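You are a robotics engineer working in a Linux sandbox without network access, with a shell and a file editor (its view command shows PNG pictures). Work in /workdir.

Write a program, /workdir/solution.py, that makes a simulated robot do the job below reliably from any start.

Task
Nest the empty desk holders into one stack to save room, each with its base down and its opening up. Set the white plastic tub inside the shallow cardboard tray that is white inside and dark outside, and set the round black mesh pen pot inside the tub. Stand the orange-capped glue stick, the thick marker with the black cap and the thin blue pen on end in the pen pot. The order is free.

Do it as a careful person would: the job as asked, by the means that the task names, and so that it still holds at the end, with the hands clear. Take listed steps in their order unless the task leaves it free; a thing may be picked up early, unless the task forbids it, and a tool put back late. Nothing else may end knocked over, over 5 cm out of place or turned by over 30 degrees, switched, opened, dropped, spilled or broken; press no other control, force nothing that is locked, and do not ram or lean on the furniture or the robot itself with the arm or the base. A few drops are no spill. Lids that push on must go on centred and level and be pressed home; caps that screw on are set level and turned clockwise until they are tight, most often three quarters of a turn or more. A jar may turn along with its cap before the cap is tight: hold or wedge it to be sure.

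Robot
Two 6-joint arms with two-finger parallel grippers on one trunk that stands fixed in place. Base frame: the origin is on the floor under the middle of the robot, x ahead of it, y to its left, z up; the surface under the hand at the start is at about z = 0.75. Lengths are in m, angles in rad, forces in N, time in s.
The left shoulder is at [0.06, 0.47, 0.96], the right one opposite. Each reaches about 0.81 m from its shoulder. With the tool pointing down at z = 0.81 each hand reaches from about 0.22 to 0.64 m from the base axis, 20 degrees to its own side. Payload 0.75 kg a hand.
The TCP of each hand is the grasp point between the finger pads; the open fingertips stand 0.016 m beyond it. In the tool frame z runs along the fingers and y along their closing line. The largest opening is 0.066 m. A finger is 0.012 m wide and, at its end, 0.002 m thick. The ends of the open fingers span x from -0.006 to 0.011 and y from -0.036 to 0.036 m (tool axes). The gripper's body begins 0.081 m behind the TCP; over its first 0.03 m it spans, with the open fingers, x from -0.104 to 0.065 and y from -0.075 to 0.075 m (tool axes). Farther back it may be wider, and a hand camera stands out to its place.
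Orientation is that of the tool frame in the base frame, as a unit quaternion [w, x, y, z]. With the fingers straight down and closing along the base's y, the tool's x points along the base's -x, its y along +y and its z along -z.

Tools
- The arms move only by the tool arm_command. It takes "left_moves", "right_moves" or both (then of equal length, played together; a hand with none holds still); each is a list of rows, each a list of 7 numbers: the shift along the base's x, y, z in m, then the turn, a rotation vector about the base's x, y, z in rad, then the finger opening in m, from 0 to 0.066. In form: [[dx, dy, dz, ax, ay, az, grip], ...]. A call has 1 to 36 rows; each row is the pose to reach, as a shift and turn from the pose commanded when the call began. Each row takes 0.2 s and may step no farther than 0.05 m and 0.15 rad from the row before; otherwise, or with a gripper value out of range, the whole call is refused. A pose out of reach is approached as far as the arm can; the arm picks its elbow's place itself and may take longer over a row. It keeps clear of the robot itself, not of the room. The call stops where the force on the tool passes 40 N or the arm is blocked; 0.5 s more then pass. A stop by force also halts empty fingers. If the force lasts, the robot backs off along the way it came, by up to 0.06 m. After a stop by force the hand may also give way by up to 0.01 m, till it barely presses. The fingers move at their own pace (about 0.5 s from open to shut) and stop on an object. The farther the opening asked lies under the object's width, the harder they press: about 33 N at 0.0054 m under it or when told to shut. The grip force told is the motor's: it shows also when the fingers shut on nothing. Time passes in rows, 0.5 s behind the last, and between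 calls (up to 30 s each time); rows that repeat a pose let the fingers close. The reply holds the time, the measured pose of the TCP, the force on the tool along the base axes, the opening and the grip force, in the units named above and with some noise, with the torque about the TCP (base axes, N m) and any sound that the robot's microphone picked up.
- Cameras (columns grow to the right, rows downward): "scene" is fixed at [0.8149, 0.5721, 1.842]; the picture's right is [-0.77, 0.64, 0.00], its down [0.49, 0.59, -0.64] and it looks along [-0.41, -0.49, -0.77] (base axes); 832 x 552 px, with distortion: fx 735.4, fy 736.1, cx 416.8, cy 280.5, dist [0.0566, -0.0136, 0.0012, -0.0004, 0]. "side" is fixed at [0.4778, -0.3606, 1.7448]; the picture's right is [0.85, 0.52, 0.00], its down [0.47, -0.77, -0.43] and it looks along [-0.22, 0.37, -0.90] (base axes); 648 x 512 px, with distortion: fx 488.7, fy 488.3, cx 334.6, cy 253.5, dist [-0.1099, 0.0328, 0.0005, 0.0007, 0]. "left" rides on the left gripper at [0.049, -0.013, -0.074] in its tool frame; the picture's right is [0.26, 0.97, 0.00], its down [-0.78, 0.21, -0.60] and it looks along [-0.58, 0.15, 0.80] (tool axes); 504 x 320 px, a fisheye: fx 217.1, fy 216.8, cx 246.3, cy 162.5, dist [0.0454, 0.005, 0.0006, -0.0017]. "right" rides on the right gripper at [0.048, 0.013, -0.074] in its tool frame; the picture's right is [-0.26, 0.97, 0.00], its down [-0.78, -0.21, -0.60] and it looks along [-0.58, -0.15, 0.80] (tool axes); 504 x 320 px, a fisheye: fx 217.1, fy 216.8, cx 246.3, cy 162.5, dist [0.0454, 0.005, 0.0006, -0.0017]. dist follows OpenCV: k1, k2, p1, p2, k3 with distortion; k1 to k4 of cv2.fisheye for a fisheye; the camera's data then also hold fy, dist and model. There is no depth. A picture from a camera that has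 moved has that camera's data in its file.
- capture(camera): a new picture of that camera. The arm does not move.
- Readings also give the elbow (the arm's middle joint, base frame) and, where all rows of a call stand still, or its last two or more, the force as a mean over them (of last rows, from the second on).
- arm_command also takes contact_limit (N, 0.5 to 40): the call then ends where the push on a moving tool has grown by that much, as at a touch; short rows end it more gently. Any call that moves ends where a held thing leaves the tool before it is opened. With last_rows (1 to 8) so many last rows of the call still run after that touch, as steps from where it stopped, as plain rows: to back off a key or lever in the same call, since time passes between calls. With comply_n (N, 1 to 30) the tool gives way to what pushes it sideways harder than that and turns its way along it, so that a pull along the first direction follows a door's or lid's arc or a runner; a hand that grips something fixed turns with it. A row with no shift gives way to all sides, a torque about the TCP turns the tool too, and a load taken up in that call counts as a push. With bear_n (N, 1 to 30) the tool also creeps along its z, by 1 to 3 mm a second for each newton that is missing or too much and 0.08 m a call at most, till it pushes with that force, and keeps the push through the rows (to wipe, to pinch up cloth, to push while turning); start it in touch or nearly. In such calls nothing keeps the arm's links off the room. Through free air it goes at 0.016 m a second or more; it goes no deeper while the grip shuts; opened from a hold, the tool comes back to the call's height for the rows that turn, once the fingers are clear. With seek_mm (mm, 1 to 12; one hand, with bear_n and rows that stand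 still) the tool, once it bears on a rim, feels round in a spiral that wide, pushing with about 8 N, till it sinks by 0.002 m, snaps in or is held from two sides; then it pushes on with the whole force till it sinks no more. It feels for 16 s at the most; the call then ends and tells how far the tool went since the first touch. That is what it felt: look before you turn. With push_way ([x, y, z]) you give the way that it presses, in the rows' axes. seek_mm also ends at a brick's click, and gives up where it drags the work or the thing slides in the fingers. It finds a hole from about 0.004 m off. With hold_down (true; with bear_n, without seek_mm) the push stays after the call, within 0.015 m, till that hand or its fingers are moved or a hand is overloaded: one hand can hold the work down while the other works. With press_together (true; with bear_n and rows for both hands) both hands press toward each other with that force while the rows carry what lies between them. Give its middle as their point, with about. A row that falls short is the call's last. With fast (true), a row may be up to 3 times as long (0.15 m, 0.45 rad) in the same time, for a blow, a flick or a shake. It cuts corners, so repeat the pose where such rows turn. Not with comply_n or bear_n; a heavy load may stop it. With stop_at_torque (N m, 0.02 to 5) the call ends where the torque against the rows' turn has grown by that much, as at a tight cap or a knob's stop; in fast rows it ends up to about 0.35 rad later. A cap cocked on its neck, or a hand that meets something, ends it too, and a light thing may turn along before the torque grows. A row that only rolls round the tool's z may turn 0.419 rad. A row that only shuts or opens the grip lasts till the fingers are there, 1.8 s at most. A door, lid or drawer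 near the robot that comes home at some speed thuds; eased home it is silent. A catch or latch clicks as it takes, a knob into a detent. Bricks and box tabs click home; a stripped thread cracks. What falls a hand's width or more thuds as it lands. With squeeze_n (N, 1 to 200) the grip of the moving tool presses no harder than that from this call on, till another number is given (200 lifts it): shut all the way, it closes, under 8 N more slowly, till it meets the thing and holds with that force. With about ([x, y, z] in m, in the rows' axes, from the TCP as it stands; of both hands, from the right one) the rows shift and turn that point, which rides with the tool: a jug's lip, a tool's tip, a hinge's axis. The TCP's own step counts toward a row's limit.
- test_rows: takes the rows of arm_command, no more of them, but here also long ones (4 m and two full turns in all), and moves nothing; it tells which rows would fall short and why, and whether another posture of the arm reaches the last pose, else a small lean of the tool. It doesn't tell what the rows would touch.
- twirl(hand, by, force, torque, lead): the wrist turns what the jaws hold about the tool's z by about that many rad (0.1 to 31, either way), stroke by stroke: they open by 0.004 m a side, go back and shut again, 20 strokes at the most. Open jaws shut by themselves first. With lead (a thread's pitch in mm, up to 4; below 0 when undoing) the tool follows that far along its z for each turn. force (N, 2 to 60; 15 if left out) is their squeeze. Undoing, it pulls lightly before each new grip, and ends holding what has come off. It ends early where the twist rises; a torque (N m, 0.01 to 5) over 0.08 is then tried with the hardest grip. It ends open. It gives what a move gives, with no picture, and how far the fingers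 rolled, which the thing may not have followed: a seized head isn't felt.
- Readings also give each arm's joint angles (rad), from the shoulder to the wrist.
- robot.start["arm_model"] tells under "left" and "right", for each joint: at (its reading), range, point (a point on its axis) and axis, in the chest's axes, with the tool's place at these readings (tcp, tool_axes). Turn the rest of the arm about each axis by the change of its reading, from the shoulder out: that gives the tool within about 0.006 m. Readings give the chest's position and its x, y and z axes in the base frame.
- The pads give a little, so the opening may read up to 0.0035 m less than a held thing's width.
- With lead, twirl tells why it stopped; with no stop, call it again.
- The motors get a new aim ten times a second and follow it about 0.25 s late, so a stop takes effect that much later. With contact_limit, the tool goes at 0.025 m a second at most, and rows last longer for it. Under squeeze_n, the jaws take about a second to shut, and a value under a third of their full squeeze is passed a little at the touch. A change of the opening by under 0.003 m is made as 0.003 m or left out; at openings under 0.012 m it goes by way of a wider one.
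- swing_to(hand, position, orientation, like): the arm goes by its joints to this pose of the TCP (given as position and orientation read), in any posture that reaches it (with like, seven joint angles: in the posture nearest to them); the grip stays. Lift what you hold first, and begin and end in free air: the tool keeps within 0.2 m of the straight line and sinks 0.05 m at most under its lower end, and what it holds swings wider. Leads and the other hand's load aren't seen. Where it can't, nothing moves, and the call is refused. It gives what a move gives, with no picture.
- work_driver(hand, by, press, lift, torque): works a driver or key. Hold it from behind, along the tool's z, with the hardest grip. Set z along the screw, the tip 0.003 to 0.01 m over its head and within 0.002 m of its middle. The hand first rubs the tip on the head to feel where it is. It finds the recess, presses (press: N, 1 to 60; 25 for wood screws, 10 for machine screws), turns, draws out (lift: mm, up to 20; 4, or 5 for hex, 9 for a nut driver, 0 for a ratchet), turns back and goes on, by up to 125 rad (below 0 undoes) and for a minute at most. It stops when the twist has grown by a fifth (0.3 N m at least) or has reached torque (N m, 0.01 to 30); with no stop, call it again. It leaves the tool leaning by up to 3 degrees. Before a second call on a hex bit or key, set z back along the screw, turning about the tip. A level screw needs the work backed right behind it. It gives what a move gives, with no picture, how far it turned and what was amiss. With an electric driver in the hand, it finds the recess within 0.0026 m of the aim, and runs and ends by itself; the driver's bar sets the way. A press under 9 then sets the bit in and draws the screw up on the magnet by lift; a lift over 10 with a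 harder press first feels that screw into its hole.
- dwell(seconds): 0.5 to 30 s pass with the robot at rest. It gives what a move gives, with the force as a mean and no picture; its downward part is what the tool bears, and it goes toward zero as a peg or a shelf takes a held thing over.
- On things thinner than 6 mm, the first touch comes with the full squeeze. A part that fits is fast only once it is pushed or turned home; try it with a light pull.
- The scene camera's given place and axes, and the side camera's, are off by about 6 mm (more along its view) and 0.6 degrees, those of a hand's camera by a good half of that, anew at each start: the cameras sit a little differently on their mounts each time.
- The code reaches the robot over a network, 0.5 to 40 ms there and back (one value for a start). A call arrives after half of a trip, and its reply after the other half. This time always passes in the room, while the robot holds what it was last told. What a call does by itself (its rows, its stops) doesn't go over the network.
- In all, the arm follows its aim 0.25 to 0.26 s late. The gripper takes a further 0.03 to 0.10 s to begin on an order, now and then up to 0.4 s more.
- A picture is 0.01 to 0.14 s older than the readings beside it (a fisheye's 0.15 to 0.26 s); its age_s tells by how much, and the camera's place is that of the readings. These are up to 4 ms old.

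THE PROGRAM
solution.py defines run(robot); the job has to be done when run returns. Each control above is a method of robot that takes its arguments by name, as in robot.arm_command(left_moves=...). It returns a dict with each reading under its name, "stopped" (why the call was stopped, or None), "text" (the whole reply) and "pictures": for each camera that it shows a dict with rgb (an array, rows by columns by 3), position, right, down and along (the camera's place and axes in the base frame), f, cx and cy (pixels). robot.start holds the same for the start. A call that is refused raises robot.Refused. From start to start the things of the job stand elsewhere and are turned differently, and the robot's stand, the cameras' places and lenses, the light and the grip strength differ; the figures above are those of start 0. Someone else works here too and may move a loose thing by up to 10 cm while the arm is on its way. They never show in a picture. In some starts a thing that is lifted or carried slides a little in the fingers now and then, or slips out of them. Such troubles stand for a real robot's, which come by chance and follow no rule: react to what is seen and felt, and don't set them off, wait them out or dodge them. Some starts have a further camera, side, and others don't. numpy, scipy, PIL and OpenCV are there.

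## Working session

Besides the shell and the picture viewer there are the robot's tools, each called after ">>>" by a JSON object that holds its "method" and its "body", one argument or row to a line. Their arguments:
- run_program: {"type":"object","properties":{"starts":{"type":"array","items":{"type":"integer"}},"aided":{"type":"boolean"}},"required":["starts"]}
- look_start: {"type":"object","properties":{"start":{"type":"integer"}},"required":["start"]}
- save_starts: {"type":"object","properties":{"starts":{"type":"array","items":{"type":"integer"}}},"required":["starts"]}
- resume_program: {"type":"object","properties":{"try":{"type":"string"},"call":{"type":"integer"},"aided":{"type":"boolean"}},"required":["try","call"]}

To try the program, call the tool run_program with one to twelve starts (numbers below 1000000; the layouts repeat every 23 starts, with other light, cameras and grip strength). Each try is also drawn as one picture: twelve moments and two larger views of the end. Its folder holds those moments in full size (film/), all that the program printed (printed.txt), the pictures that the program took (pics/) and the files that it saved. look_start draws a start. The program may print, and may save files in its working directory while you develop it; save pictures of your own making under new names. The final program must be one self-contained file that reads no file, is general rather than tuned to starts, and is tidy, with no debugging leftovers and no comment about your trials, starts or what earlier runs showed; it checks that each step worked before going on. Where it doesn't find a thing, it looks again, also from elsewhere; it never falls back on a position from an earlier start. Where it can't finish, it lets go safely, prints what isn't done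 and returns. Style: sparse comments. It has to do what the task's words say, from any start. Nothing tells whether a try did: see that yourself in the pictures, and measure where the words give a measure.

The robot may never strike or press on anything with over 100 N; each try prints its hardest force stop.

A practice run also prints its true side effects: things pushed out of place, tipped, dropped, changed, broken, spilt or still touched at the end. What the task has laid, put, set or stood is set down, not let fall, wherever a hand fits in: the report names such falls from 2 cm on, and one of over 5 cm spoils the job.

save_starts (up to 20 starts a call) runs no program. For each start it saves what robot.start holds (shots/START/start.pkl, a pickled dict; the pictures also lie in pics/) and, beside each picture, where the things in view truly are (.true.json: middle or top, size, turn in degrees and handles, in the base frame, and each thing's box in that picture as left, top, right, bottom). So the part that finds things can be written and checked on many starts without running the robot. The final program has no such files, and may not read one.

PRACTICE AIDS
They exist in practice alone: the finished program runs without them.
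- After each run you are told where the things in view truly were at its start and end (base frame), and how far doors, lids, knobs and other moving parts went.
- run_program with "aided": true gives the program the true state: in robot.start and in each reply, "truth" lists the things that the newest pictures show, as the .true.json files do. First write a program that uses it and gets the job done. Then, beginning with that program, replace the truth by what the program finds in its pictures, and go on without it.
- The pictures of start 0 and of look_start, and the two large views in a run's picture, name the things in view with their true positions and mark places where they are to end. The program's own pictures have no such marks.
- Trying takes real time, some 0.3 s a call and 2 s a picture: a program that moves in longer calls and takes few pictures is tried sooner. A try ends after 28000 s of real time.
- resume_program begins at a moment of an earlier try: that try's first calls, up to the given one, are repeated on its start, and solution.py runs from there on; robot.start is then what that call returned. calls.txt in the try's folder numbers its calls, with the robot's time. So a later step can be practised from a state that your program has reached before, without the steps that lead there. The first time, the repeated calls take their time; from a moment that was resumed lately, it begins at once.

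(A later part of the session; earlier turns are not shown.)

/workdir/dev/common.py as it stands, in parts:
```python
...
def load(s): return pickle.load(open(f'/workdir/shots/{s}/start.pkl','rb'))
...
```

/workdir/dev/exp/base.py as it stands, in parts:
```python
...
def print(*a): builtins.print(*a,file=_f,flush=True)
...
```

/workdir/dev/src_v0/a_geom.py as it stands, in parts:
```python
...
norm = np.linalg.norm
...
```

```bash
cd /workdir && cat dev/src/g_job.py dev/exp/dbg_tail.py dev/replay.py dev/events.py dev/show.sh dev/ed.py
```

```text
WHOLE_DESK = ((0.18, -0.6), (0.74, 0.6))
LEFT_HALF = ((0.18, -0.1), (0.74, 0.58))
RIGHT_HALF = ((0.18, -0.6), (0.72, 0.05))
# x and y of the spot looked at, heading, slant, distance, spin
SURVEY = {
    "right": [(0.32, -0.25, 0, 0, 0.42, 0), (0.52, -0.22, 0, 22, 0.44, 0), (0.42, -0.28, 0, 5, 0.42, 80),
              (0.43, -0.05, 80, 25, 0.44, 0), (0.45, -0.15, 40, 30, 0.42, -80)],
    "left": [(0.25, 0.24, 0, 0, 0.38, 0), (0.4, 0.26, 0, 10, 0.4, 0), (0.54, 0.24, 0, 25, 0.38, 0),
             (0.44, 0.36, 0, 8, 0.36, 80), (0.42, 0.14, -40, 15, 0.36, -50), (0.42, -0.08, -80, 35, 0.46, 0),
             (0.52, 0.14, -30, 30, 0.38, 150), (0.45, 0.36, 90, 25, 0.34, 0), (0.3, 0.24, 180, 22, 0.32, 180)]}


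def around(T, reach):
    return T[:2, 3] - reach, T[:2, 3] + reach


def apart(thing, A, B):
    """How far the thing's surface lies in one pose from where it lies in the other."""
    was, thing.pose = thing.pose, A
    distance = abs(thing.gap(apply(B, thing.skin))).max()
    thing.pose = was
    return distance


class Job:
    def __init__(self, robot):
        self.robot, self.desk = robot, Desk()
        self.arms = left, right = Arm(robot, "left"), Arm(robot, "right")
        left.other, right.other = right, left
        self.planner, self.sight = Planner(self.desk, self.arms), Sight(self.desk, self.arms)

    def drive(self, arm, path, step, **options):
        """Follows a path; tells whether it ended at a touch."""
        if path is None:
            raise Trouble(f"no free way for the {arm.name} arm")
        stopped = arm.follow(path, step, **options)
        if arm.load and arm.width < arm.load.thinnest:
            lost, arm.load = arm.load, None
            raise Trouble(f"the {lost.name} slipped out of the fingers")
        if stopped and not options:
            raise Trouble(f"the {arm.name} arm was stopped")
        return bool(stopped)

    def go(self, arm, T):
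        self.drive(arm, self.planner.route(arm, T), 0.02 if arm.load else 0.028)

    def slide(self, arm, T, step=0.012, **options):
        return self.drive(arm, arm.line(arm.pose, T), step, **options)

    def park(self, arm):
        self.go(arm, frame(tool(0), (0.3, 0.52 * arm.side, 1.08)))

    def picture(self, arm):
        return View(self.robot.capture(camera=arm.name)["pictures"][arm.name], arm)

    def survey(self):
        """Pictures the whole desk from both hands and finds every thing."""
        desk, sight, views = self.desk, self.sight, []
        self.park(self.arms[0])
        for arm in self.arms[::-1]:
            for x, y, heading, slant, distance, spin in SURVEY[arm.name]:
                self.go(arm, arm.eye_on(np.array([x, y, TABLE]), rad(heading), rad(slant), distance, rad(spin)))
                views.append(self.picture(arm))
            self.park(arm)
        sight.begin(views)
        sight.anchor({desk.tray: ((0.25, -0.4), (0.7, 0.4)), desk.tub: RIGHT_HALF})
        for thing in (*desk.rods, desk.pot):
            sight.locate(thing, LEFT_HALF, [thing in desk.rods[1:]])
        sight.clutter(LEFT_HALF)

    def track(self, thing):
        """Follows a resting thing, and what it holds, to where the newest pictures show it."""
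        old, inside = thing.pose, self.desk.contents(thing)
        floor = thing.holder.pose[2, 3] + 0.002 if thing.placed else TABLE
        if not self.sight.locate(thing, around(old, 0.12), [not thing.standing], floor, old):
            return False
        if apart(thing, old, thing.pose) > 0.012:
            for content in inside:
                content.pose = shifted(content.pose, (thing.pose - old)[:3, 3] * (1, 1, 0))
        return True

    def find(self, thing):
        """Looks from several sides round the place where a thing was last known to be."""
        spot = np.array([*thing.pose[:2, 3], TABLE + 0.03])
        arm, views, used = self.planner.nearest_arm(spot), [], []
        self.park(arm.other)
        arm.opening = OPEN
        for _ in range(4):
            T = self.planner.vantage(arm, spot, 0.33, lambda sight: 6 * sum(max(1 - norm(sight - u) / 0.6, 0) for u in used)
                                     - 3 * sight[2] ** 2, [arm.other.q])
            self.go(arm, T)
            views.append(self.picture(arm))
            used.append(unit(spot - views[-1].pose[:3, 3]))
        self.sight.begin(views)
        if not self.sight.locate(thing, around(thing.pose, 0.2), [True, False] if thing is self.desk.glue else [isinstance(thing, Rod)]):
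            raise Trouble(f"the {thing.name} wasn't found")

    def fetch(self, arm, thing):
        planner, sight = self.planner, self.sight
        for attempt in range(5):
            grasp = planner.best_grasp(arm, thing, loyalty=attempt and 0.6)
            if not grasp:
                raise Trouble(f"the {thing.name} is out of reach")
            _, _, T, arm.opening = grasp
            if attempt and norm((T - aimed)[:3, 3]) < 0.012 and norm(turn_between(aimed, T)) < 0.15:
                break
            aimed = T
            self.go(arm, backed(T, 0.06))
            sight.begin([self.picture(arm)])
            if not self.track(thing):
                raise Trouble(f"the {thing.name} isn't where it was")
        else:
            raise Trouble(f"the {thing.name} wasn't seen steadily")
        self.slide(arm, backed(T, 0.04))
        if self.slide(arm, backed(T, 0.02), 0.004, contact_limit=8):
            raise Trouble(f"the hand met something above the {thing.name}")
        if thing.standing:
            self.slide(arm, T, 0.003, contact_limit=6)
        else:
            self.slide(arm, backed(T, -0.015), 0.002, contact_limit=5)
        sight.begin([self.picture(arm)])
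        old = thing.pose
        if not self.track(thing) or apart(thing, old, thing.pose) > 0.008 or norm((arm.pose - T)[:3, 3]) > 0.012:
            dbg("   DOUBT at grasp")
        arm.grip(0)
        if arm.width < thing.thinnest:
            raise Trouble(f"the fingers missed the {thing.name}")
        arm.load, arm.hold = thing, self.centred(thing, inv(arm.pose) @ thing.pose)
        self.slide(arm, planner.lift(arm))

    @staticmethod
    def centred(thing, hold):
        """The hold once the fingers have brought the thing into their middle."""
        if isinstance(thing, Bin):
            rim = apply(hold, thing.loop(thing.height - 0.01, thing.lip / 2, 0.004)[0])
            return shifted(hold, -rim[norm(rim, axis=1).argmin()] * (0, 1, 0))
        axis = hold[:3, 2]
        return frame(rot_vec(np.cross(axis, unit(axis * (1, 0, 1)))) @ hold[:3, :3], hold[:3, 3] * (1, 0, 1))

    def watch(self, arm, seat):
        """Brings the other hand's camera to where it sees the load above its holder, from the side."""
        thing = arm.load
        busy = [arm.q, arm.ik(seat), arm.ik(shifted(seat, self.planner.rise(thing) * UP))]
        target = (seat @ arm.hold)[:3, 3] * (1, 1, 0) + (0.9 if isinstance(thing, Rod) else 0.86) * UP
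        T = self.planner.vantage(arm.other, target, 0.36 if thing is self.desk.tub else 0.26,
                                 lambda sight: 3 - 3 * abs(sight @ seat[:3, 1]) + 4 * abs(sight[2] + 0.65), busy)
        arm.other.opening = OPEN
        if T is not None and (norm((T - arm.other.pose)[:3, 3]) > 0.03 or norm(turn_between(T, arm.other.pose)) > 0.15):
            self.go(arm.other, T)

    def inspect(self, arm):
        """Measures with both cameras where the holder is and how the load sits in the fingers."""
        thing, sight = arm.load, self.sight
        sight.begin([self.picture(hand) for hand in self.arms])
        if not self.track(thing.holder):
            dbg("   DOUBT holder")
        wide = (1.5, 7, 1.5) if isinstance(thing, Rod) else (5, 6, 2)
        doubt = spread(thing.pose, wide, (5, 1, 5), arm.pose)
        if sight.confirm(thing, [(T, doubt) for T in (thing.pose, sight.polish(thing, thing.pose, doubt)[1])]):
            arm.hold = inv(arm.pose) @ thing.pose
        else:
            dbg("   DOUBT load")

    def seat(self, arm, loyalty):
        best = self.planner.best_seat(arm, arm.load, arm.hold, loyalty)
        if not best:
            raise Trouble(f"no way to set the {arm.load.name} into the {arm.load.holder.name}")
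        return best[1]

    def deliver(self, arm):
        thing, sight = arm.load, self.sight
        T, rise = self.seat(arm, 0.25), self.planner.rise(thing) * UP
        self.watch(arm, T)
        for _ in range(4):
            self.go(arm, shifted(T, rise))
            self.inspect(arm)
            aimed, T = T, self.seat(arm, 1.5)
            if norm((T - aimed)[:3, 3]) < 0.012 and norm(turn_between(aimed, T)) < 0.12:
                break
        self.slide(arm, shifted(T, 0.92 * rise), 0.006)
        if self.slide(arm, shifted(T, 0.02 * UP), 0.004, contact_limit=7):
            dbg("   DOUBT early touch")
        if not self.slide(arm, shifted(T, -0.02 * UP), 0.002, contact_limit=5):
            dbg("   DOUBT no touch")
        self.inspect(arm)
        if not thing.placed:
            dbg("   DOUBT not placed")
        self.let_go(arm)
        sight.begin([self.picture(hand) for hand in self.arms])
        doubt = spread(thing.pose, (3, 3, 2), (3, 3, 1), frame(p=(*thing.pose[:2, 3], thing.foot)))
        self.track(thing.holder)
        if not sight.confirm(thing, [(T, doubt) for T in (thing.pose, sight.polish(thing, thing.pose, doubt)[1])]) or not thing.placed:
            dbg("   DOUBT after")

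    def let_go(self, arm):
        thing, arm.load = arm.load, None
        arm.grip(self.planner.release(thing))
        self.slide(arm, backed(arm.pose, 0.07))

    def recover(self, thing):
        for arm in self.arms:
            if arm.load:
                self.slide(arm, shifted(arm.pose, (TABLE - arm.load.foot - 0.01) * UP), 0.003, contact_limit=5)
                self.let_go(arm)
            elif arm.pose[2, 3] < 0.9:
                arm.grip(max(arm.width, 0.03))
                self.slide(arm, backed(arm.pose, 0.06))
        self.find(thing)

    def run(self):
        self.survey()
        for thing in self.desk.things[1:]:
            for _ in range(4):
                try:
                    arm = self.planner.nearest_arm(thing.pose[:3, 3])
                    if ball_gap(arm.other.balls(arm.other.q), np.array([[*thing.pose[:2, 3], 0.92, 0.12]])) < 0.05:
                        self.park(arm.other)
                    self.fetch(arm, thing)
                    self.deliver(arm)
                    break
                except Trouble as trouble:
                    print(trouble)
                    self.recover(thing)
        for arm in self.arms:
            self.park(arm)


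def run(robot):
    Job(robot).run()


# ---------------- development wrapper ----------------
import pickle, time, traceback, functools, os
_f = open(os.environ.get('DBG', 'dbg.txt'), 'w'); _depth = [0]; _J = [None]
np.set_printoptions(precision=1, suppress=True, linewidth=200)
NAMES = ['cardboard tray', 'white tub', 'pen pot', 'glue stick', 'marker pen', 'pen']
def dbg(*a): print(f'{_J[0].robot.n:3d}' + ' ' * _depth[0], *a, file=_f, flush=True)
class Rec:
    def __init__(s, robot):
        s.r = robot; s.start = robot.start; s.Refused = robot.Refused; s.all = [('start', {}, robot.start)]; s.last = dict(robot.start); s.truth = {}; s.n = 0; s.upd(robot.start)
    def upd(s, r):
        for t in r.get('truth', []) or []:
            if 'top' not in t: s.truth[t['name']] = dict(t, n=s.n)
    def __getattr__(s, name):
        def call(**kw):
            r = getattr(s.r, name)(**kw); s.last.update(r); s.n += 1; s.all.append((name, kw, dict(s.last, pictures=r.get('pictures', {}), truth=r.get('truth')))); s.upd(r)
            if r.get('stopped') and ('contact_limit' not in kw or 'left the' in r['stopped']): dbg('STOP', r['stopped'][:150])
            return r
        return call
    def save(s):
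        if 'DBG' not in os.environ: pickle.dump(s.all, open('log.pkl', 'wb'))
def _mid(th, T): return apply(T, UP * th.height / 2) if isinstance(th, Bin) else T[:3, 3]
def _st(th):
    J = _J[0]
    if th.pose is None: return f'{th.name}: None'
    t = J.robot.truth.get(NAMES[J.desk.things.index(th)]); f, v = J.sight.support(th); c = _mid(th, th.pose)
    s = f'{th.name} @{(c*1e3).round().astype(int)} lean {np.degrees(np.arccos(abs(th.pose[2,2]))):.0f} sup {f:.2f}/{v:.2f}'
    if t: s += f" err {((c-t['centre'])*1e3).round().astype(int)} tilt {t.get('tilt')}" + ('' if J.robot.n - t['n'] < 2 else f" (old {t['n']})")
    return s
def _desc(T): return f"{(T[:3,3]*1e3).round().astype(int)} h{np.degrees(bearing(T[:3,2])):.0f} t{np.degrees(np.arccos(-T[2,2])):.0f} {'camlow' if T[2,0]<0 else 'camhi'}"
def _wrap(cls, name, post=None, pre=None):
    if not hasattr(cls, name): return
    f = getattr(cls, name)
    def g(self, *a, **k):
        if pre: dbg(name, pre(self, *a, **k))
        _depth[0] += 1; t0 = time.time()
        try: r = f(self, *a, **k)
        except Trouble as e:
            if not getattr(e, 'told', 0): dbg('TROUBLE', name, e); e.told = 1
            raise
        finally: _depth[0] -= 1
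        if post: dbg(name, post(self, r, *a, **k), f'({time.time()-t0:.0f}s)' if time.time() - t0 > 2.5 and cls is not Job else '')
        return r
    setattr(cls, name, g)
def _mv(J, r, arm, T, *a, **k): return f"{arm.name[0]} {_desc(T)} e{((arm.pose-T)[:3,3]*1e3).round().astype(int)} {np.degrees(norm(turn_between(T,arm.pose))):.1f}d w{arm.width*1e3:.1f}" + (' TOUCH' if r else '')
_wrap(Job, 'go', _mv); _wrap(Job, 'slide', _mv)
_wrap(Job, 'survey', lambda J, r, *a: '\n      '.join([''] + [_st(t) for t in J.desk.things] + [f"clutter {(J.desk.clutter*1e3).round().astype(int).tolist()} stamp {J.robot.truth.get('rubber stamp',{}).get('centre')}"]))
_wrap(Job, 'track', lambda J, r, th, *a, **k: f'{r} {_st(th)}')
_wrap(Job, 'find', lambda J, r, th, *a, **k: _st(th), lambda J, th, *a, **k: th.name)
_wrap(Job, 'fetch', None, lambda J, arm, th: f'=== {th.name}')
_wrap(Job, 'inspect', lambda J, r, arm, *a, **k: f'{_st(arm.load)} hold {(_mid(arm.load,arm.hold)*1e3).round().astype(int)} {arm.hold[:3,2].round(2).tolist()}')
_wrap(Job, 'deliver', lambda J, r, arm: '\n      '.join([''] + [_st(t) for t in J.desk.things if t.pose is not None and (not t.holder or t.placed)][-2:]))
_wrap(Planner, 'best_grasp', lambda P, r, *a, **k: r and f'{r[0]:.1f} {_desc(r[2])}')
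def run(robot):
    robot = Rec(robot); _J[0] = Job(robot)
    try: _J[0].run()
    except Exception:
        print(traceback.format_exc()[-400:]); dbg(traceback.format_exc())
    finally: robot.save()
"""replay.py RUN : feeds the logged replies to the current source (commands are ignored)."""
import sys,os,pickle,glob
os.environ.setdefault('DBG','/tmp/replay.txt')
for f in sorted(glob.glob('/workdir/dev/src/*.py'))+['/workdir/dev/exp/dbg_tail.py']: exec(compile(open(f).read(),f,'exec'))
from common import grid
class End(BaseException): pass
class Fake:
    class Refused(Exception): pass
    def __init__(s,run,stop=None): s.L=pickle.load(open(f'/workdir/runs/{run}/log.pkl','rb')); s.start=s.L[0][2]; s.k=0; s.stop=stop
    def __getattr__(s,name):
        def call(**kw):
            s.k+=1
            if s.k>=len(s.L) or s.stop and s.k>s.stop: raise End('end')
            n,k0,r=s.L[s.k]
            if n!=name or set(k0)!=set(kw) or kw.get('camera')!=k0.get('camera'): raise End(f'diverged at {s.k}')
            return r
        return call
def replay(name,stop=None):
    try: run(Fake(name,stop))
    except End as e: dbg(e)
    return _J[0]
def draw(view,things,sc=2,poses=None):
    im=(255*(view.image[:,:,2::-1].clip(0,255)/255)**.75*(.55+.45*view.image[:,:,3:])).astype(np.uint8); im=cv2.resize(im,None,fx=sc,fy=sc,interpolation=cv2.INTER_CUBIC)
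    for i,th in enumerate(things):
        T=th.pose if poses is None else poses[i]
        if T is None: continue
        P,n,size,uv,step=(a[0] for a in view.probe(th.edges,T[None,:3,:3],T[None,:3,3])); r=th.edges['radius'][:,None]/size*(th.edges['radius'][:,None]>.003)
        for u,v in (np.vstack([uv-step*r,uv+step*r])+.5)*sc-.5:
            if abs(u)<5000 and abs(v)<5000: cv2.circle(im,(int(round(u)),int(round(v))),1,(0,0,255),-1)
    return im
if __name__=='__main__':
    shots=[int(a) for a in sys.argv[2:]]; ims=[]
    if shots:
        pic=Job.picture; b=Sight.begin; pend=[]
        def picture(J,arm): v=pic(J,arm); v.n=J.robot.n; return v
        def flush(S):
            for v in getattr(S,'views',[]):
                if v.n in shots: ims.append(cv2.putText(draw(v,S.desk.things,1.5),str(v.n),(5,25),0,.8,(0,255,255),2))
        ac=Arm.command
        def command(a,*x,**k):
            S=_J[0].sight
            if S.views and not getattr(S.views[0],'done',0): flush(S); S.views[0].done=1
            return ac(a,*x,**k)
        Job.picture=picture; Arm.command=command
    J=replay(sys.argv[1],max(shots)+1 if shots else None)
    if ims: cv2.imwrite('/workdir/view/a.png',grid(ims,2 if len(ims)<5 else 3))
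import pickle,sys,numpy as np
NAMES=['cardboard tray','white tub','pen pot','glue stick','marker pen','pen']
mm=lambda v:(np.array(v)*1e3).round().astype(int)
for run in sys.argv[1:]:
    L=pickle.load(open(f'/workdir/runs/{run}/log.pkl','rb')); last={}; print(run)
    for k,(n,kw,r) in enumerate(L):
        for t in r.get('truth') or []:
            if 'centre' not in t: continue
            c=np.array(t['centre']); p=last.get(t['name']); a=min(('left','right'),key=lambda a:np.linalg.norm(r[a+'_position']-c))
            held=r[a+'_gripper_force']>8 and r[a+'_grip_width']>.001 and np.linalg.norm(r[a+'_position']-c)<.11
            if p and np.linalg.norm(c-p[1])>.008 and not held and not p[3]: print(f"  {t['name']} {p[0]}->{k} {n[:3]} t{r['t']} {mm(p[1])} moved {mm(c-p[1])} yaw {p[2]}->{t.get('yaw')} tilt {t.get('tilt')}  tcp-was {mm(r[a+'_position']-p[1])}")
            last[t['name']]=(k,c,t.get('yaw'),held)
        if r.get('stopped') and n=='arm_command' and 'as much as was asked' not in r['stopped']: print('  ',k,r['stopped'][:140])
#!/bin/bash
# show.sh RUN from to
f=/workdir/runs/$1/dbg.txt; [ "$1" = r ] && f=/tmp/replay.txt
awk -v a=$2 -v b=$3 '{ if ($0 ~ /^ ?[ 0-9][0-9]+ / && substr($0,1,3)+0>0) n=substr($0,1,3)+0; if (n>=a && n<=b) print }' $f | sed 's/  */ /g;s/\[ /[/g;s/cardboard //;s/white //;s/pen pot/pot/;s/ stick//;s/blue //;s/ $//' | cut -c1-${4:-170}
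def sub(p,*pairs):
    p=p if p.startswith('/') else '/workdir/dev/src/'+p; s=open(p).read()
    for a,b in zip(pairs[::2],pairs[1::2]):
        assert s.count(a)==1,(p,s.count(a),a); s=s.replace(a,b)
    open(p,'w').write(s)
def between(p,a,b,new):
    """replace from a up to (not including) b"""
    p=p if p.startswith('/') else '/workdir/dev/src/'+p; s=open(p).read(); assert s.count(a)==1,(s.count(a),a); i=s.index(a); j=s.index(b,i+1) if b else len(s)
    open(p,'w').write(s[:i]+new+s[j:])
```

```bash
cd /workdir; ls; ls dev; ls runs 2>/dev/null | tail -20
```

```text
__pycache__
dev
pics
runs
shots
solution.py
start0
view
avg.py
build.sh
caldata.pkl
common.py
dbg.txt
ed.py
events.py
exp
lab.py
mask_left.npy
mask_right.npy
mont.py
p1.py
p2.py
p3.py
p4.py
plan_test.py
pm.py
q1.py
q2.py
q3.py
q4.py
q5.py
q6.py
q7.py
replay.py
show.sh
src
src_v0
sum.py
t1.py
t2.py
t3.py
t4.py
t5.py
t6.py
t7.py
t8.py
004_start7
005_start7
006_start20
006_start7
007_start7
008_start46
008_start47
008_start51
008_start52
008_start54
008_start57
008_start59
008_start62
008_start64
008_start68
009_start70
010_start70
010_start71
010_start72
010_start73
```

```bash
cd /workdir/dev && sed -i "s/if 'centre' not in t: continue/if 'centre' not in t or t['name']=='paper scrap': continue/" events.py && python3 events.py 010_start70 010_start71 010_start72 010_start73 | head -50 | cut -c1-170
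```

```text
010_start70
   61 stopped in row 5 (left hand): the held thing left the tool; the commanded pose is now the measured one
  pen 236->237 arm t470.4 [445 202 755] moved [2 2 8] yaw 172.0->173.0 tilt 10  tcp-was [-48  14  19]
  pen 237->238 arm t472.0 [447 204 763] moved [ 0  3 -9] yaw 173.0->173.0 tilt 54  tcp-was [-49  13  11]
010_start71
  pen 181->182 arm t396.7 [429  64 830] moved [ 6  9 -2] yaw 4.0->38.0 tilt 102  tcp-was [  5  16 134]
010_start72
  white tub 32->33 arm t93.4 [ 357 -268  800] moved [21 47  0] yaw 176.0->175.0 tilt 0  tcp-was [-10 -96  94]
  white tub 110->111 arm t227.0 [404 -11 802] moved [-8 -1  0] yaw 178.0->178.0 tilt 0  tcp-was [-70 -20 157]
010_start73
  marker pen 98->99 arm t194.3 [586 169 759] moved [ 44 -25   0] yaw 163.0->163.0 tilt 0  tcp-was [-43  40  80]
  pen 180->181 arm t349.7 [401  17 830] moved [ 14 -20 -11] yaw -26.0->-61.0 tilt 70  tcp-was [ 12  17 125]
```

```bash
cd /workdir/dev && cat q7.py; grep -n "TROUBLE" ../runs/010_start7*/dbg.txt | cut -c1-150
```

```text
from replay import *
from scipy.optimize import least_squares
class Rb: pass
np.set_printoptions(precision=3,suppress=True,linewidth=200)
D=pickle.load(open('/tmp/moves.pkl','rb')); state={}; E=[]
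def grav(a,q):
    T=a.fk(q); e=a.elbow(q); w=T[:3,3]-HAND*T[:3,2]; u=flat(q[0]); return np.array([(p-a.shoulder)@u for p in(e,w,T[:3,3])])
for d in D:
    a=d['a']; key=(d['run'],a.name); s=state.get(key,np.zeros(6)); d['d0']=s.copy(); T=a.fk(d['q0']); last=d['q0']
    if d['stop']:
        for n in('left','right'): state[d['run'],n]=np.zeros(6)
        continue
    qs=[a.ik(frame(rot_vec(m[3:6])@T[:3,:3],T[:3,3]+m[:3])) for m in d['M']]
    if any(q is None for q in qs): state[key]=np.sign(d['q1']-d['q0']); continue
    d['dq']=np.diff([d['q0']]+qs,axis=0)
    for dq in d['dq']: s=np.clip(s+dq/PLAY,-1,1)
    d['d1']=state[key]=s; d['g0'],d['g1']=grav(a,d['q0']),grav(a,d['q1'])
    if abs(d['M'][-1,:6]).max()>0: E.append(d)
def res(x,E=E):
    out=[]
    for d in E:
        a=d['a']; c=[]
        for i in'01':
            g=d['g'+i]; c.append(a.fk(d['q'+i]+rad(np.r_[x[:3]*d['t'+i][:3],0,0,0]+x[3:9]*d['d'+i]-np.r_[0,x[9:12]@g,x[12]*(g[1]-g[0])+x[13]*(g[2]-g[1]),0,x[14]*(g[2]-g[1]),0])))
        m=d['M'][-1]; out.append(np.r_[(c[1][:3,3]-c[0][:3,3]-m[:3])*1e3,np.degrees(turn_between(frame(rot_vec(m[3:6])@c[0][:3,:3]),c[1]))*3])
    return np.array(out)
S=[d for d in E if abs(d['M'][-1,:3]).max()<.11 and norm(d['M'][-1,3:6])<.2]
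for mask in([1]*15,[0,1,1,1,0,0,1,1,1,0,0,1,0,0,0],[0,1,1,1,0,1,1,1,1,0,1,0,0,0,0],[0,1,1,1,0,1,1,1,1,0,1,0,0,0,1]):
    m=np.array(mask); x=least_squares(lambda x:res(x*m).ravel(),np.zeros(15),loss='soft_l1').x*m
    print('k',x[:3],'h',x[3:9],'sag',x[9:]); print('  all',res(x).std(0),'short',len(S),res(x,S).std(0))
for j in(1,2):
  for sg in(1,-1):
    P=np.array([(d['g1'][1],d['t1'][j]) for d in E if len(d['dq'])>2 and sg*d['dq'][-4:,j].sum()>.015 and abs(d['dq'][-3:]).max()<.07]); c=np.polyfit(P[:,0],P[:,1],1); print(j,sg,len(P),c,(P[:,1]-np.polyval(c,P[:,0])).std())
../runs/010_start70/dbg.txt:60: 61   TROUBLE slide the pen pot slipped out of the fingers
../runs/010_start70/dbg.txt:124:119   TROUBLE slide no free way for the left arm
../runs/010_start70/dbg.txt:171:156  TROUBLE fetch the hand met something above the marker
../runs/010_start70/dbg.txt:187:171  TROUBLE fetch the hand met something above the marker
../runs/010_start70/dbg.txt:203:186  TROUBLE fetch the hand met something above the marker
../runs/010_start70/dbg.txt:222:204  TROUBLE fetch the fingers missed the marker
../runs/010_start70/dbg.txt:238:219  TROUBLE fetch the hand met something above the blue pen
../runs/010_start70/dbg.txt:256:237  TROUBLE fetch the fingers missed the blue pen
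../runs/010_start70/dbg.txt:272:252  TROUBLE fetch the hand met something above the blue pen
../runs/010_start70/dbg.txt:290:270  TROUBLE fetch the fingers missed the blue pen
../runs/010_start71/dbg.txt:107:102  TROUBLE fetch the fingers missed the marker
../runs/010_start71/dbg.txt:123:118  TROUBLE fetch the hand met something above the marker
../runs/010_start71/dbg.txt:139:133  TROUBLE fetch the hand met something above the marker
../runs/010_start71/dbg.txt:157:151  TROUBLE fetch the fingers missed the marker
../runs/010_start72/dbg.txt:30: 34  TROUBLE fetch the white tub isn't where it was
../runs/010_start72/dbg.txt:85: 84   TROUBLE slide no free way for the left arm
../runs/010_start72/dbg.txt:159:145  TROUBLE fetch the fingers missed the marker
../runs/010_start72/dbg.txt:177:163  TROUBLE fetch the fingers missed the marker
../runs/010_start72/dbg.txt:195:181  TROUBLE fetch the fingers missed the marker
../runs/010_start72/dbg.txt:235:218  TROUBLE fetch the hand met something above the blue pen
../runs/010_start73/dbg.txt:114:102  TROUBLE fetch the hand met something above the marker
../runs/010_start73/dbg.txt:130:117  TROUBLE fetch the hand met something above the marker
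../runs/010_start73/dbg.txt:146:132  TROUBLE fetch the hand met something above the marker
../runs/010_start73/dbg.txt:162:147  TROUBLE fetch the hand met something above the marker
```

```bash
cd /workdir/dev && ./show.sh 010_start70 100 156 150; echo; ./show.sh 010_start72 66 100 150
```

```text
100 track True glue @[510 137 799] lean 1 sup 0.85/0.89 err [8 0 1] tilt 0
100 best_grasp 10.6 [510 137 842] h22 t36 camlow
101 slide l [510 137 882] h22 t36 camlow e[2 0 8] 0.9d w56.2
102 slide l [510 137 862] h22 t36 camlow e[2 2 -2] 0.2d w56.2
103 slide l [510 137 842] h22 t36 camlow e[1 0 -1] 0.3d w56.2
104 track True glue @[512 138 799] lean 1 sup 0.84/1.00 err [10 1 1] tilt 0
106 slide l [510 138 880] h22 t36 camlow e[-2 1 -8] 1.1d w23.3
107 go r [270 -229 1031] h51 t45 camlow e[-1 -2 5] 0.6d w65.5
108 go l [338 -122 993] h-66 t36 camlow e[1 -1 10] 0.9d w23.3
110 track True pot @[332 -132 799] lean 0 sup 0.78/0.90 err [8 0 -5] tilt 0
110 inspect glue @[338 -123 963] lean 2 sup 0.63/1.08 err [4 -5 -1] tilt 3 hold [23 0 32] [-0.57, 0.01, -0.82]
111 go l [337 -149 962] h-66 t35 camlow e[-1 0 6] 0.4d w23.3
113 track True pot @[331 -135 800] lean 0 sup 0.84/0.98 err [7 -3 -4] tilt 0
113 inspect glue @[335 -146 928] lean 0 sup 0.50/1.08 err [3 -4 -1] tilt 2 hold [24 0 31] [-0.57, 0.01, -0.82]
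114 slide l [337 -151 952] h-66 t35 camlow e[2 -1 4] 0.5d w23.3
115 slide l [337 -151 862] h-66 t35 camlow e[-1 1 58] 1.1d w23.3 TOUCH
115 DOUBT early touch
116 slide l [337 -151 822] h-66 t35 camlow e[-1 2 101] 1.6d w23.3 TOUCH
118 track True pot @[330 -134 801] lean 0 sup 0.93/1.19 err [6 -2 -3] tilt 0
118 inspect glue @[335 -145 883] lean 2 sup 0.60/1.00 err [3 -2 -1] tilt 3 hold [25 0 30] [-0.57, 0.01, -0.82]
118 DOUBT not placed
119 TROUBLE slide no free way for the left arm
119 find glue
120 go l [300 520 1080] h0 t0 camlow e[0 -3 -6] 0.5d w33.3
121 go r [339 -160 1031] h-135 t0 camhi e[1 4 3] 0.3d w65.5
123 go r [392 -266 993] h110 t30 camlow e[1 1 1] 0.2d w65.5
125 go r [202 -135 993] h-10 t30 camlow e[-2 3 -2] 0.2d w65.5
127 go r [259 -255 993] h50 t30 camlow e[-1 0 -2] 0.2d w65.5
128 find glue @[345 -138 799] lean 0 sup 2.11/2.75 err [11 -3 -10] tilt 16
128 fetch === glue
128 best_grasp 9.4 [345 -138 842] h90 t12 camlow
129 go r [345 -138 902] h90 t12 camlow e[-1 0 -2] 0.3d w55.5
130 track True glue @[344 -135 799] lean 0 sup 0.49/1.00 err [10 0 -10] tilt 16
130 best_grasp 10.5 [344 -135 842] h90 t12 camlow
131 slide r [344 -135 882] h90 t12 camlow e[0 -1 -3] 0.2d w55.5
132 slide r [344 -135 862] h90 t12 camlow e[-1 0 -2] 0.3d w55.5
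133 slide r [344 -135 842] h90 t12 camlow e[-1 0 -1] 0.2d w55.5
134 track False glue @[344 -135 799] lean 0 sup 0.43/1.00 err [10 0 -10] tilt 16
134 DOUBT at grasp
136 slide r [343 -136 880] h91 t12 camlow e[-2 0 -3] 0.8d w26.3
137 go l [396 33 1061] h-111 t45 camlow e[-2 2 -1] 0.5d w65.9
138 go r [324 -120 965] h111 t12 camlow e[1 0 1] 0.2d w26.3
140 track False pot @[329 -134 802] lean 0 sup 0.40/1.68 err [33 -9 -128] tilt 0
140 DOUBT holder
140 inspect glue @[322 -122 936] lean 0 sup 0.46/0.78 err [2 -1 1] tilt 1 hold [6 3 30] [-0.2, 0.0, -0.98]
141 go r [318 -127 955] h111 t12 camlow e[-2 0 -5] 0.9d w26.3
143 track False pot @[329 -134 802] lean 0 sup 0.35/1.87 err [41 -2 -111] tilt 1
143 DOUBT holder
143 inspect glue @[314 -129 919] lean 1 sup 0.46/0.78 err [2 -1 2] tilt 1 hold [7 3 30] [-0.22, 0.01, -0.98]
144 slide r [318 -127 945] h111 t13 camlow e[1 0 -1] 0.3d w26.3
145 slide r [318 -127 855] h111 t13 camlow e[-1 0 2] 0.6d w26.3
146 slide r [318 -127 815] h111 t13 camlow e[-4 -2 26] 0.5d w26.3 TOUCH
148 track True pot @[287 -135 804] lean 1 sup 0.62/0.94 err [3 -3 0] tilt 1
148 DOUBT load
148 inspect glue @[269 -132 811] lean 0 sup 0.04/0.44 err [-40 -3 2] tilt 1 hold [7 3 30] [-0.22, 0.01, -0.98]
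150 slide r [315 -129 911] h112 t13 camlow e[-1 -3 -1] 0.9d w33.3
152 track True pot @[287 -136 804] lean 1 sup 1.30/1.68 err [2 -4 0] tilt 0
152 DOUBT after
152 deliver
 pot @[287 -136 804] lean 1 sup 1.30/1.68 err [2 -4 0] tilt 0
 glue @[269 -132 811] lean 0 sup 0.02/1.56 err [-40 -3 4] tilt 0
152 fetch === marker
152 best_grasp 21.5 [516 48 770] h-1 t42 camlow
153 go l [516 48 830] h-1 t42 camlow e[-3 -1 7] 0.2d w40.0
154 track True marker @[573 49 759] lean 89 sup 0.88/1.00 err [7 -1 0] tilt 0
154 best_grasp 21.6 [519 49 770] h-1 t42 camlow
155 slide l [519 49 810] h-1 t42 camlow e[0 0 -3] 0.3d w40.0
156 slide l [519 49 790] h-1 t42 camlow e[1 0 6] 0.3d w40.0 TOUCH
156 TROUBLE fetch the hand met something above the marker

 66 track True tray @[444 5 773] lean 0 sup 0.49/0.64 err [-7 3 0] tilt 0
 66 deliver
 tray @[445 5 773] lean 0 sup 0.49/0.64 err [-6 3 0] tilt 0
 tub @[401 -8 803] lean 0 sup 1.13/1.30 err [-5 4 1] tilt 0
 66 fetch === pot
 66 best_grasp 0.8 [233 317 838] h166 t1 camhi
 67 go l [233 317 898] h166 t1 camhi e[0 1 5] 1.3d w46.0
 68 track True pot @[264 337 799] lean 1 sup 0.59/0.86 err [-8 3 0] tilt 0
 68 best_grasp 0.8 [229 320 839] h177 t1 camhi
 69 slide l [230 320 879] h177 t1 camhi e[0 0 -1] 0.1d w46.0
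 70 slide l [230 320 859] h177 t1 camhi e[1 0 0] 0.1d w46.0
 71 slide l [229 320 839] h177 t1 camhi e[0 0 0] 0.4d w46.0
 72 track True pot @[264 336 799] lean 1 sup 0.53/0.74 err [-8 2 0] tilt 0
 74 slide l [229 321 878] h164 t1 camhi e[0 0 -2] 0.3d w2.3
 75 go r [430 -114 991] h117 t45 camlow e[1 -1 7] 0.8d w65.7
 76 go l [339 25 964] h34 t1 camhi e[1 1 3] 0.5d w2.3
 78 track True tub @[402 -10 803] lean 0 sup 0.70/0.87 err [-4 2 1] tilt 0
 78 inspect pot @[363 -7 927] lean 3 sup 0.77/1.04 err [-2 -1 0] tilt 1 hold [0 40 40] [0.02, -0.04, -1.0]
 79 slide l [340 20 957] h93 t3 camhi e[-1 -1 2] 0.4d w2.3
 80 slide l [340 20 865] h93 t3 camhi e[0 0 96] 0.2d w2.3 TOUCH
 80 DOUBT early touch
 81 slide l [340 20 825] h93 t3 camhi e[0 -1 137] 0.2d w2.3 TOUCH
 83 track True tub @[402 -10 802] lean 0 sup 0.66/0.86 err [-4 2 0] tilt 0
 83 inspect pot @[362 -12 920] lean 0 sup 0.73/0.96 err [-2 -1 0] tilt 3 hold [-1 40 41] [0.02, -0.04, -1.0]
 83 DOUBT not placed
 84 TROUBLE slide no free way for the left arm
 84 find pot
 85 go l [300 520 1080] h0 t0 camlow e[-2 -3 -7] 0.9d w26.2
 86 go r [389 -81 1020] h102 t15 camlow e[1 0 4] 0.6d w65.7
 88 go r [293 -39 1020] h12 t15 camlow e[0 1 6] 0.4d w65.7
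 90 go r [233 -143 952] h42 t45 camlow e[0 0 0] 0.7d w65.7
 92 go r [178 -14 952] h-3 t45 camlow e[-1 2 1] 0.7d w65.7
 93 find pot @[359 -1 799] lean 1 sup 3.16/3.68 err [-6 2 -5] tilt 0
 93 fetch === pot
 93 best_grasp 0.5 [331 -28 838] h17 t1 camhi
 94 go r [330 -29 898] h17 t1 camhi e[0 0 4] 0.4d w45.8
 95 track True pot @[361 -2 800] lean 1 sup 0.55/0.81 err [-4 1 -4] tilt 0
 95 best_grasp 0.6 [333 -30 838] h29 t1 camhi
 96 slide r [332 -31 878] h29 t1 camhi e[0 1 -1] 0.3d w45.8
 97 slide r [332 -30 858] h29 t1 camhi e[1 -1 -5] 0.2d w45.8
 98 slide r [333 -30 838] h29 t1 camhi e[0 -1 -5] 0.1d w45.8
 99 track True pot @[361 -3 800] lean 1 sup 0.49/0.65 err [-4 0 -4] tilt 0
```

```bash
cd /workdir/dev && cat q2.py; cat q5.py | head -30; grep -n "moves.pkl" *.py; ls /tmp/moves.pkl
```

```text
import pickle,sys,numpy as np
np.set_printoptions(precision=1,suppress=True,linewidth=200)
L=pickle.load(open(f'/workdir/runs/{sys.argv[1]}/log.pkl','rb'))
for k in map(int,sys.argv[2:]):
    n,kw,r=L[k]; p=L[k-1][2]; a='left' if 'left_moves' in kw else 'right'
    if n!='arm_command': print(k,n); continue
    M=np.array(kw[a+'_moves']); print(k,kw.get('contact_limit'),'rows',len(M),'cmd',M[0,:3]*1e3,M[-1,:3]*1e3,'went',(np.array(r[a+'_position'])-p[a+'_position'])*1e3,'F',p[a+'_ft_force'],'->',r[a+'_ft_force'],f"dt {r['t']-p['t']:.1f}",(r['stopped'] or '')[:110])
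from replay import *
class Rb: pass
np.set_printoptions(precision=2,suppress=True,linewidth=200)
D=pickle.load(open('/tmp/moves.pkl','rb'))
# idle drift
dr=[];last={}
for d in D:
    key=(d['run'],d['a'].name)
    if key in last and d['k']-last[key]['k']>6: dr.append(np.r_[np.degrees(d['q0']-last[key]['q1']),d['t0'][:3]-last[key]['t1'][:3]])
    last[key]=d
print('idle drift',np.abs(dr).mean(0),np.abs(dr).max(0))
def grav(a,q):
    H=a.hinges(q); T=a.fk(q); pts=[a.elbow(q),T[:3,3]-HAND*T[:3,2],T[:3,3]]
    return np.array([-(H.T@np.r_[np.cross(p,UP),UP])*(np.arange(6)<n) for p,n in zip(pts,(2,4,6))]).T
P=[]
for d in D:
    if d['stop'] or len(d['M'])<3: continue
    a=d['a']; T=a.fk(d['q0']); qs=[a.ik(frame(rot_vec(m[3:6])@T[:3,:3],T[:3,3]+m[:3])) for m in d['M'][-4:]]
    if any(q is None for q in qs) or abs(d['M'][-1,:3]).max()<.015: continue
    P.append((int(d['run'][-1]),a.side,np.degrees(qs[-1]-qs[0]),d['t1'],grav(a,d['q1'])@[1.58,1,.8],np.degrees(d['q1']-d['q0'])))
ims=[]
for j in (0,1,2):
    im=np.full((420,600,3),255,np.uint8); cv2.line(im,(0,210),(600,210),(200,)*3)
    for r,s,dq,t,g,tot in P:
        if abs(dq[j])>1 and abs(tot[j])>1: cv2.circle(im,(int((abs(g[j]) if j else abs(g[1]))*400+20),int(210-t[j]*35)),3,[(255,0,0),(0,160,0),(0,0,255),(0,0,0)][r],-1 if dq[j]>0 else 1)
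    ims.append(im)
cv2.imwrite('../view/a.png',grid(ims,3))
q3.py:15:pickle.dump(D,open('/tmp/moves.pkl','wb'))
q4.py:3:D=pickle.load(open('/tmp/moves.pkl','rb')); D=[d for d in D if not d['stop'] and 0<abs(d['M'][-1,:3]).max()<.07 and norm(d['M'][-1,3:6])<.15]
q5.py:4:D=pickle.load(open('/tmp/moves.pkl','rb'))
q7.py:5:D=pickle.load(open('/tmp/moves.pkl','rb')); state={}; E=[]
/tmp/moves.pkl
```

```bash
cd /workdir/dev && python3 q2.py 010_start72 76 79 80 81 84 | cut -c1-260; python3 q2.py 010_start70 112 114 115 116 119 155 156 | cut -c1-260; python3 q7.py | cut -c1-200
```

```text
76 None rows 25 cmd [-0.2  0.  20.2] [ 105.5 -294.2   87.7] went [ 110.  -294.5   89.4] F [0.3, 0.9, -13.9] -> [-14.8, 24.8, -9.2] dt 5.5 
79 None rows 4 cmd [-0.2 -1.8 -1. ] [-0.4 -5.5 -7.8] went [-0.6 -6.9 -8.3] F [-14.8, 24.8, -9.2] -> [-15.7, 26.4, -9.1] dt 1.9 
80 7 rows 25 cmd [-0.2  0.6 -5.5] [  1.3   2.  -97.5] went [-0.5  0.1  1.5] F [-15.7, 26.4, -9.1] -> [-14.8, 24.3, -8.8] dt 1.1 stopped in row 3 (left hand): the force on the tool changed by as much as was asked; the commanded pose now li
81 5 rows 36 cmd [-0.3  0.5 -4.4] [  0.9   1.  -82.1] went [ 0.  -0.2  1.6] F [-14.8, 24.3, -8.8] -> [-12.0, 21.9, -7.9] dt 1.6 stopped in row 5 (left hand): the force on the tool changed by as much as was asked; the commanded pose now li
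84 None rows 4 cmd [0. 0. 0.] [0. 0. 0.] went [0.1 0.  3.2] F [-12.0, 21.9, -7.9] -> [-15.0, 27.2, -8.2] dt 2.1 
112 capture
114 None rows 4 cmd [ 0.  -0.  -7.5] [  0.8  -1.7 -17.4] went [  2.9  -3.9 -11.3] F [-15.5, 32.8, -7.2] -> [4.7, -8.2, 7.3] dt 1.8 
115 7 rows 25 cmd [-0.  -0.1 -3. ] [ -2.    0.6 -98.5] went [ -2.7   2.3 -35.5] F [4.7, -8.2, 7.3] -> [-9.0, 19.9, -5.8] dt 2.6 stopped in row 10 (left hand): the force on the tool changed by as much as was asked; the commanded pose now l
116 5 rows 36 cmd [-0.3  0.7 -7.3] [  1.2   0.5 -83.3] went [-0.2  0.8  2.8] F [-9.0, 19.9, -5.8] -> [-12.4, 28.5, -5.0] dt 1.1 stopped in row 2 (left hand): the force on the tool changed by as much as was asked; the commanded pose now li
119 None rows 4 cmd [0. 0. 0.] [0. 0. 0.] went [ 0.4  0.7 -0.2] F [-12.4, 28.5, -5.0] -> [-3.2, 6.9, -1.9] dt 3.2 
155 None rows 4 cmd [ 4.2 -1.4 -5.4] [  9.1   0.  -22.9] went [  6.1   2.  -30.3] F [3.1, -5.4, 6.0] -> [-13.4, 15.5, 5.4] dt 2.1 
156 8 rows 6 cmd [ -1.5   2.  -10.2] [ -2.6   3.4 -25.7] went [  0.8   0.1 -11.3] F [-13.4, 15.5, 5.4] -> [-0.4, 2.0, -1.9] dt 1.6 stopped in row 4 (left hand): the force on the tool changed by as much as was asked; the commanded pose now li
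k [0.019 0.261 0.02 ] h [0.11  0.344 0.345 0.166 0.214 0.18 ] sag [0.488 1.631 0.821 0.604 0.541 0.232]
  all [1.151 1.155 1.705 0.695 0.764 0.639] short 192 [1.015 1.016 1.587 0.601 0.728 0.632]
k [0.    0.367 0.161] h [ 0.122  0.    -0.     0.159  0.207  0.176] sag [-0.     0.     2.617  0.     0.     0.   ]
  all [1.233 1.239 2.033 0.756 0.872 0.655] short 192 [1.17  1.066 1.876 0.656 0.803 0.637]
k [0.    0.378 0.02 ] h [ 0.124 -0.     0.308  0.166  0.209  0.187] sag [0.    2.718 0.    0.    0.    0.   ]
  all [1.201 1.228 1.954 0.72  0.861 0.645] short 192 [1.052 1.052 1.787 0.598 0.732 0.64 ]
k [0.    0.377 0.022] h [0.121 0.    0.306 0.166 0.194 0.187] sag [-0.     2.699  0.     0.     0.     1.505]
  all [1.189 1.214 1.942 0.727 0.833 0.645] short 192 [1.035 1.045 1.779 0.598 0.734 0.643]
1 1 130 [2.131 1.13 ] 0.4807910864531051
1 -1 66 [-4.354 -1.986] 0.7950486126678213
2 1 75 [-1.193  2.371] 0.4725040685865848
2 -1 76 [ 1.527 -2.947] 0.8529833487019186
```

```bash
cd /workdir/dev && cat > r1.py <<'E'
from replay import *
class Rb: pass
out=[]
for run in ('010_start70','010_start71','010_start72','010_start73'):
    L=pickle.load(open(f'/workdir/runs/{run}/log.pkl','rb')); rb=Rb(); rb.start=L[0][2]
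    if run.endswith('70'): print([np.round(j['range'],2).tolist() for j in rb.start['arm_model']['left']['joints']] if 'joints' in rb.start['arm_model']['left'] else rb.start['arm_model']['left'])
    for n,kw,r in L[1:]:
        for a in('left','right'):
            if a+'_moves' in kw: out.append((r[a+'_joint angles'][3],norm(r[a+'_ft_force'])))
out=np.array(out)
for lo in np.arange(.5,2,.15):
    s=out[(out[:,0]>lo)&(out[:,0]<=lo+.15),1]
    if len(s): print(f'{lo:.2f} n{len(s)} max {s.max():.1f}')
E
python3 r1.py | cut -c1-400; grep -h clutter ../runs/010*/dbg.txt | cut -c1-330
```

```text
{'at': [0.74002, 0.26843, 0.0, 1.48196, -0.00087, 1.40708, 0.73845], 'range': [[-3.05433, 3.05433], [-1.81514, 1.22173], [0.0, 0.0], [0.03491, 3.10669], [-3.05433, 3.05433], [-1.8326, 2.19911], [-3.05433, 3.05433]], 'point': [[0.06, 0.47, -0.048], [0.06, 0.47, 0.0], [0.06, 0.47, 0.0], [0.1611, 0.3776, 0.2735], [0.3065, 0.2449, 0.2378], [0.3791, 0.1786, 0.2199], [0.378, 0.1798, 0.1152]], 'axis': [[
0.50 n2 max 34.4
0.65 n10 max 37.0
0.80 n43 max 33.6
0.95 n55 max 32.2
1.10 n87 max 27.0
1.25 n73 max 25.6
1.40 n49 max 21.9
1.55 n47 max 20.7
1.70 n26 max 18.0
1.85 n67 max 18.5
      clutter [[204, 263, 848], [204, 293, 808], [333, 83, 816], [359, 74, 856], [453, 110, 848], [510, 263, 832], [726, 221, 800], [735, 335, 800]] stamp [0.499, 0.266, 0.789] 
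      clutter [[213, 413, 808], [284, 247, 816], [282, 347, 800], [297, 338, 832], [336, 302, 840], [355, 464, 872], [378, 188, 832], [390, 169, 856], [400, 576, 812], [423, 539, 824], [446, 242, 808], [462, 467, 824], [474, -97, 816], [525, -91, 808], [600, 14, 816], [630, 83, 824], [720, 323, 816], [714, 281, 816], [723, 213, 
      clutter [[213, 5, 832], [330, 152, 832], [297, 576, 840], [355, 576, 808], [405, 155, 816], [438, -85, 832], [426, 155, 816], [450, 183, 808], [466, -82, 832], [489, -82, 832], [495, 404, 824], [540, -46, 816], [624, 44, 824], [696, 200, 808], [711, 239, 824], [702, 377, 816], [714, 405, 800], [722, 197, 840], [735, 191, 8
      clutter [[207, 427, 816], [231, 236, 880], [306, 155, 832], [299, 191, 848], [348, 152, 832], [384, 146, 824], [384, 176, 816], [483, -79, 840], [441, 173, 800], [498, 392, 824], [570, 135, 820], [600, -31, 832], [609, 47, 816], [609, 7, 824], [701, 401, 812], [708, 218, 816], [723, 170, 856], [735, 206, 808], [737, 170, 8
```

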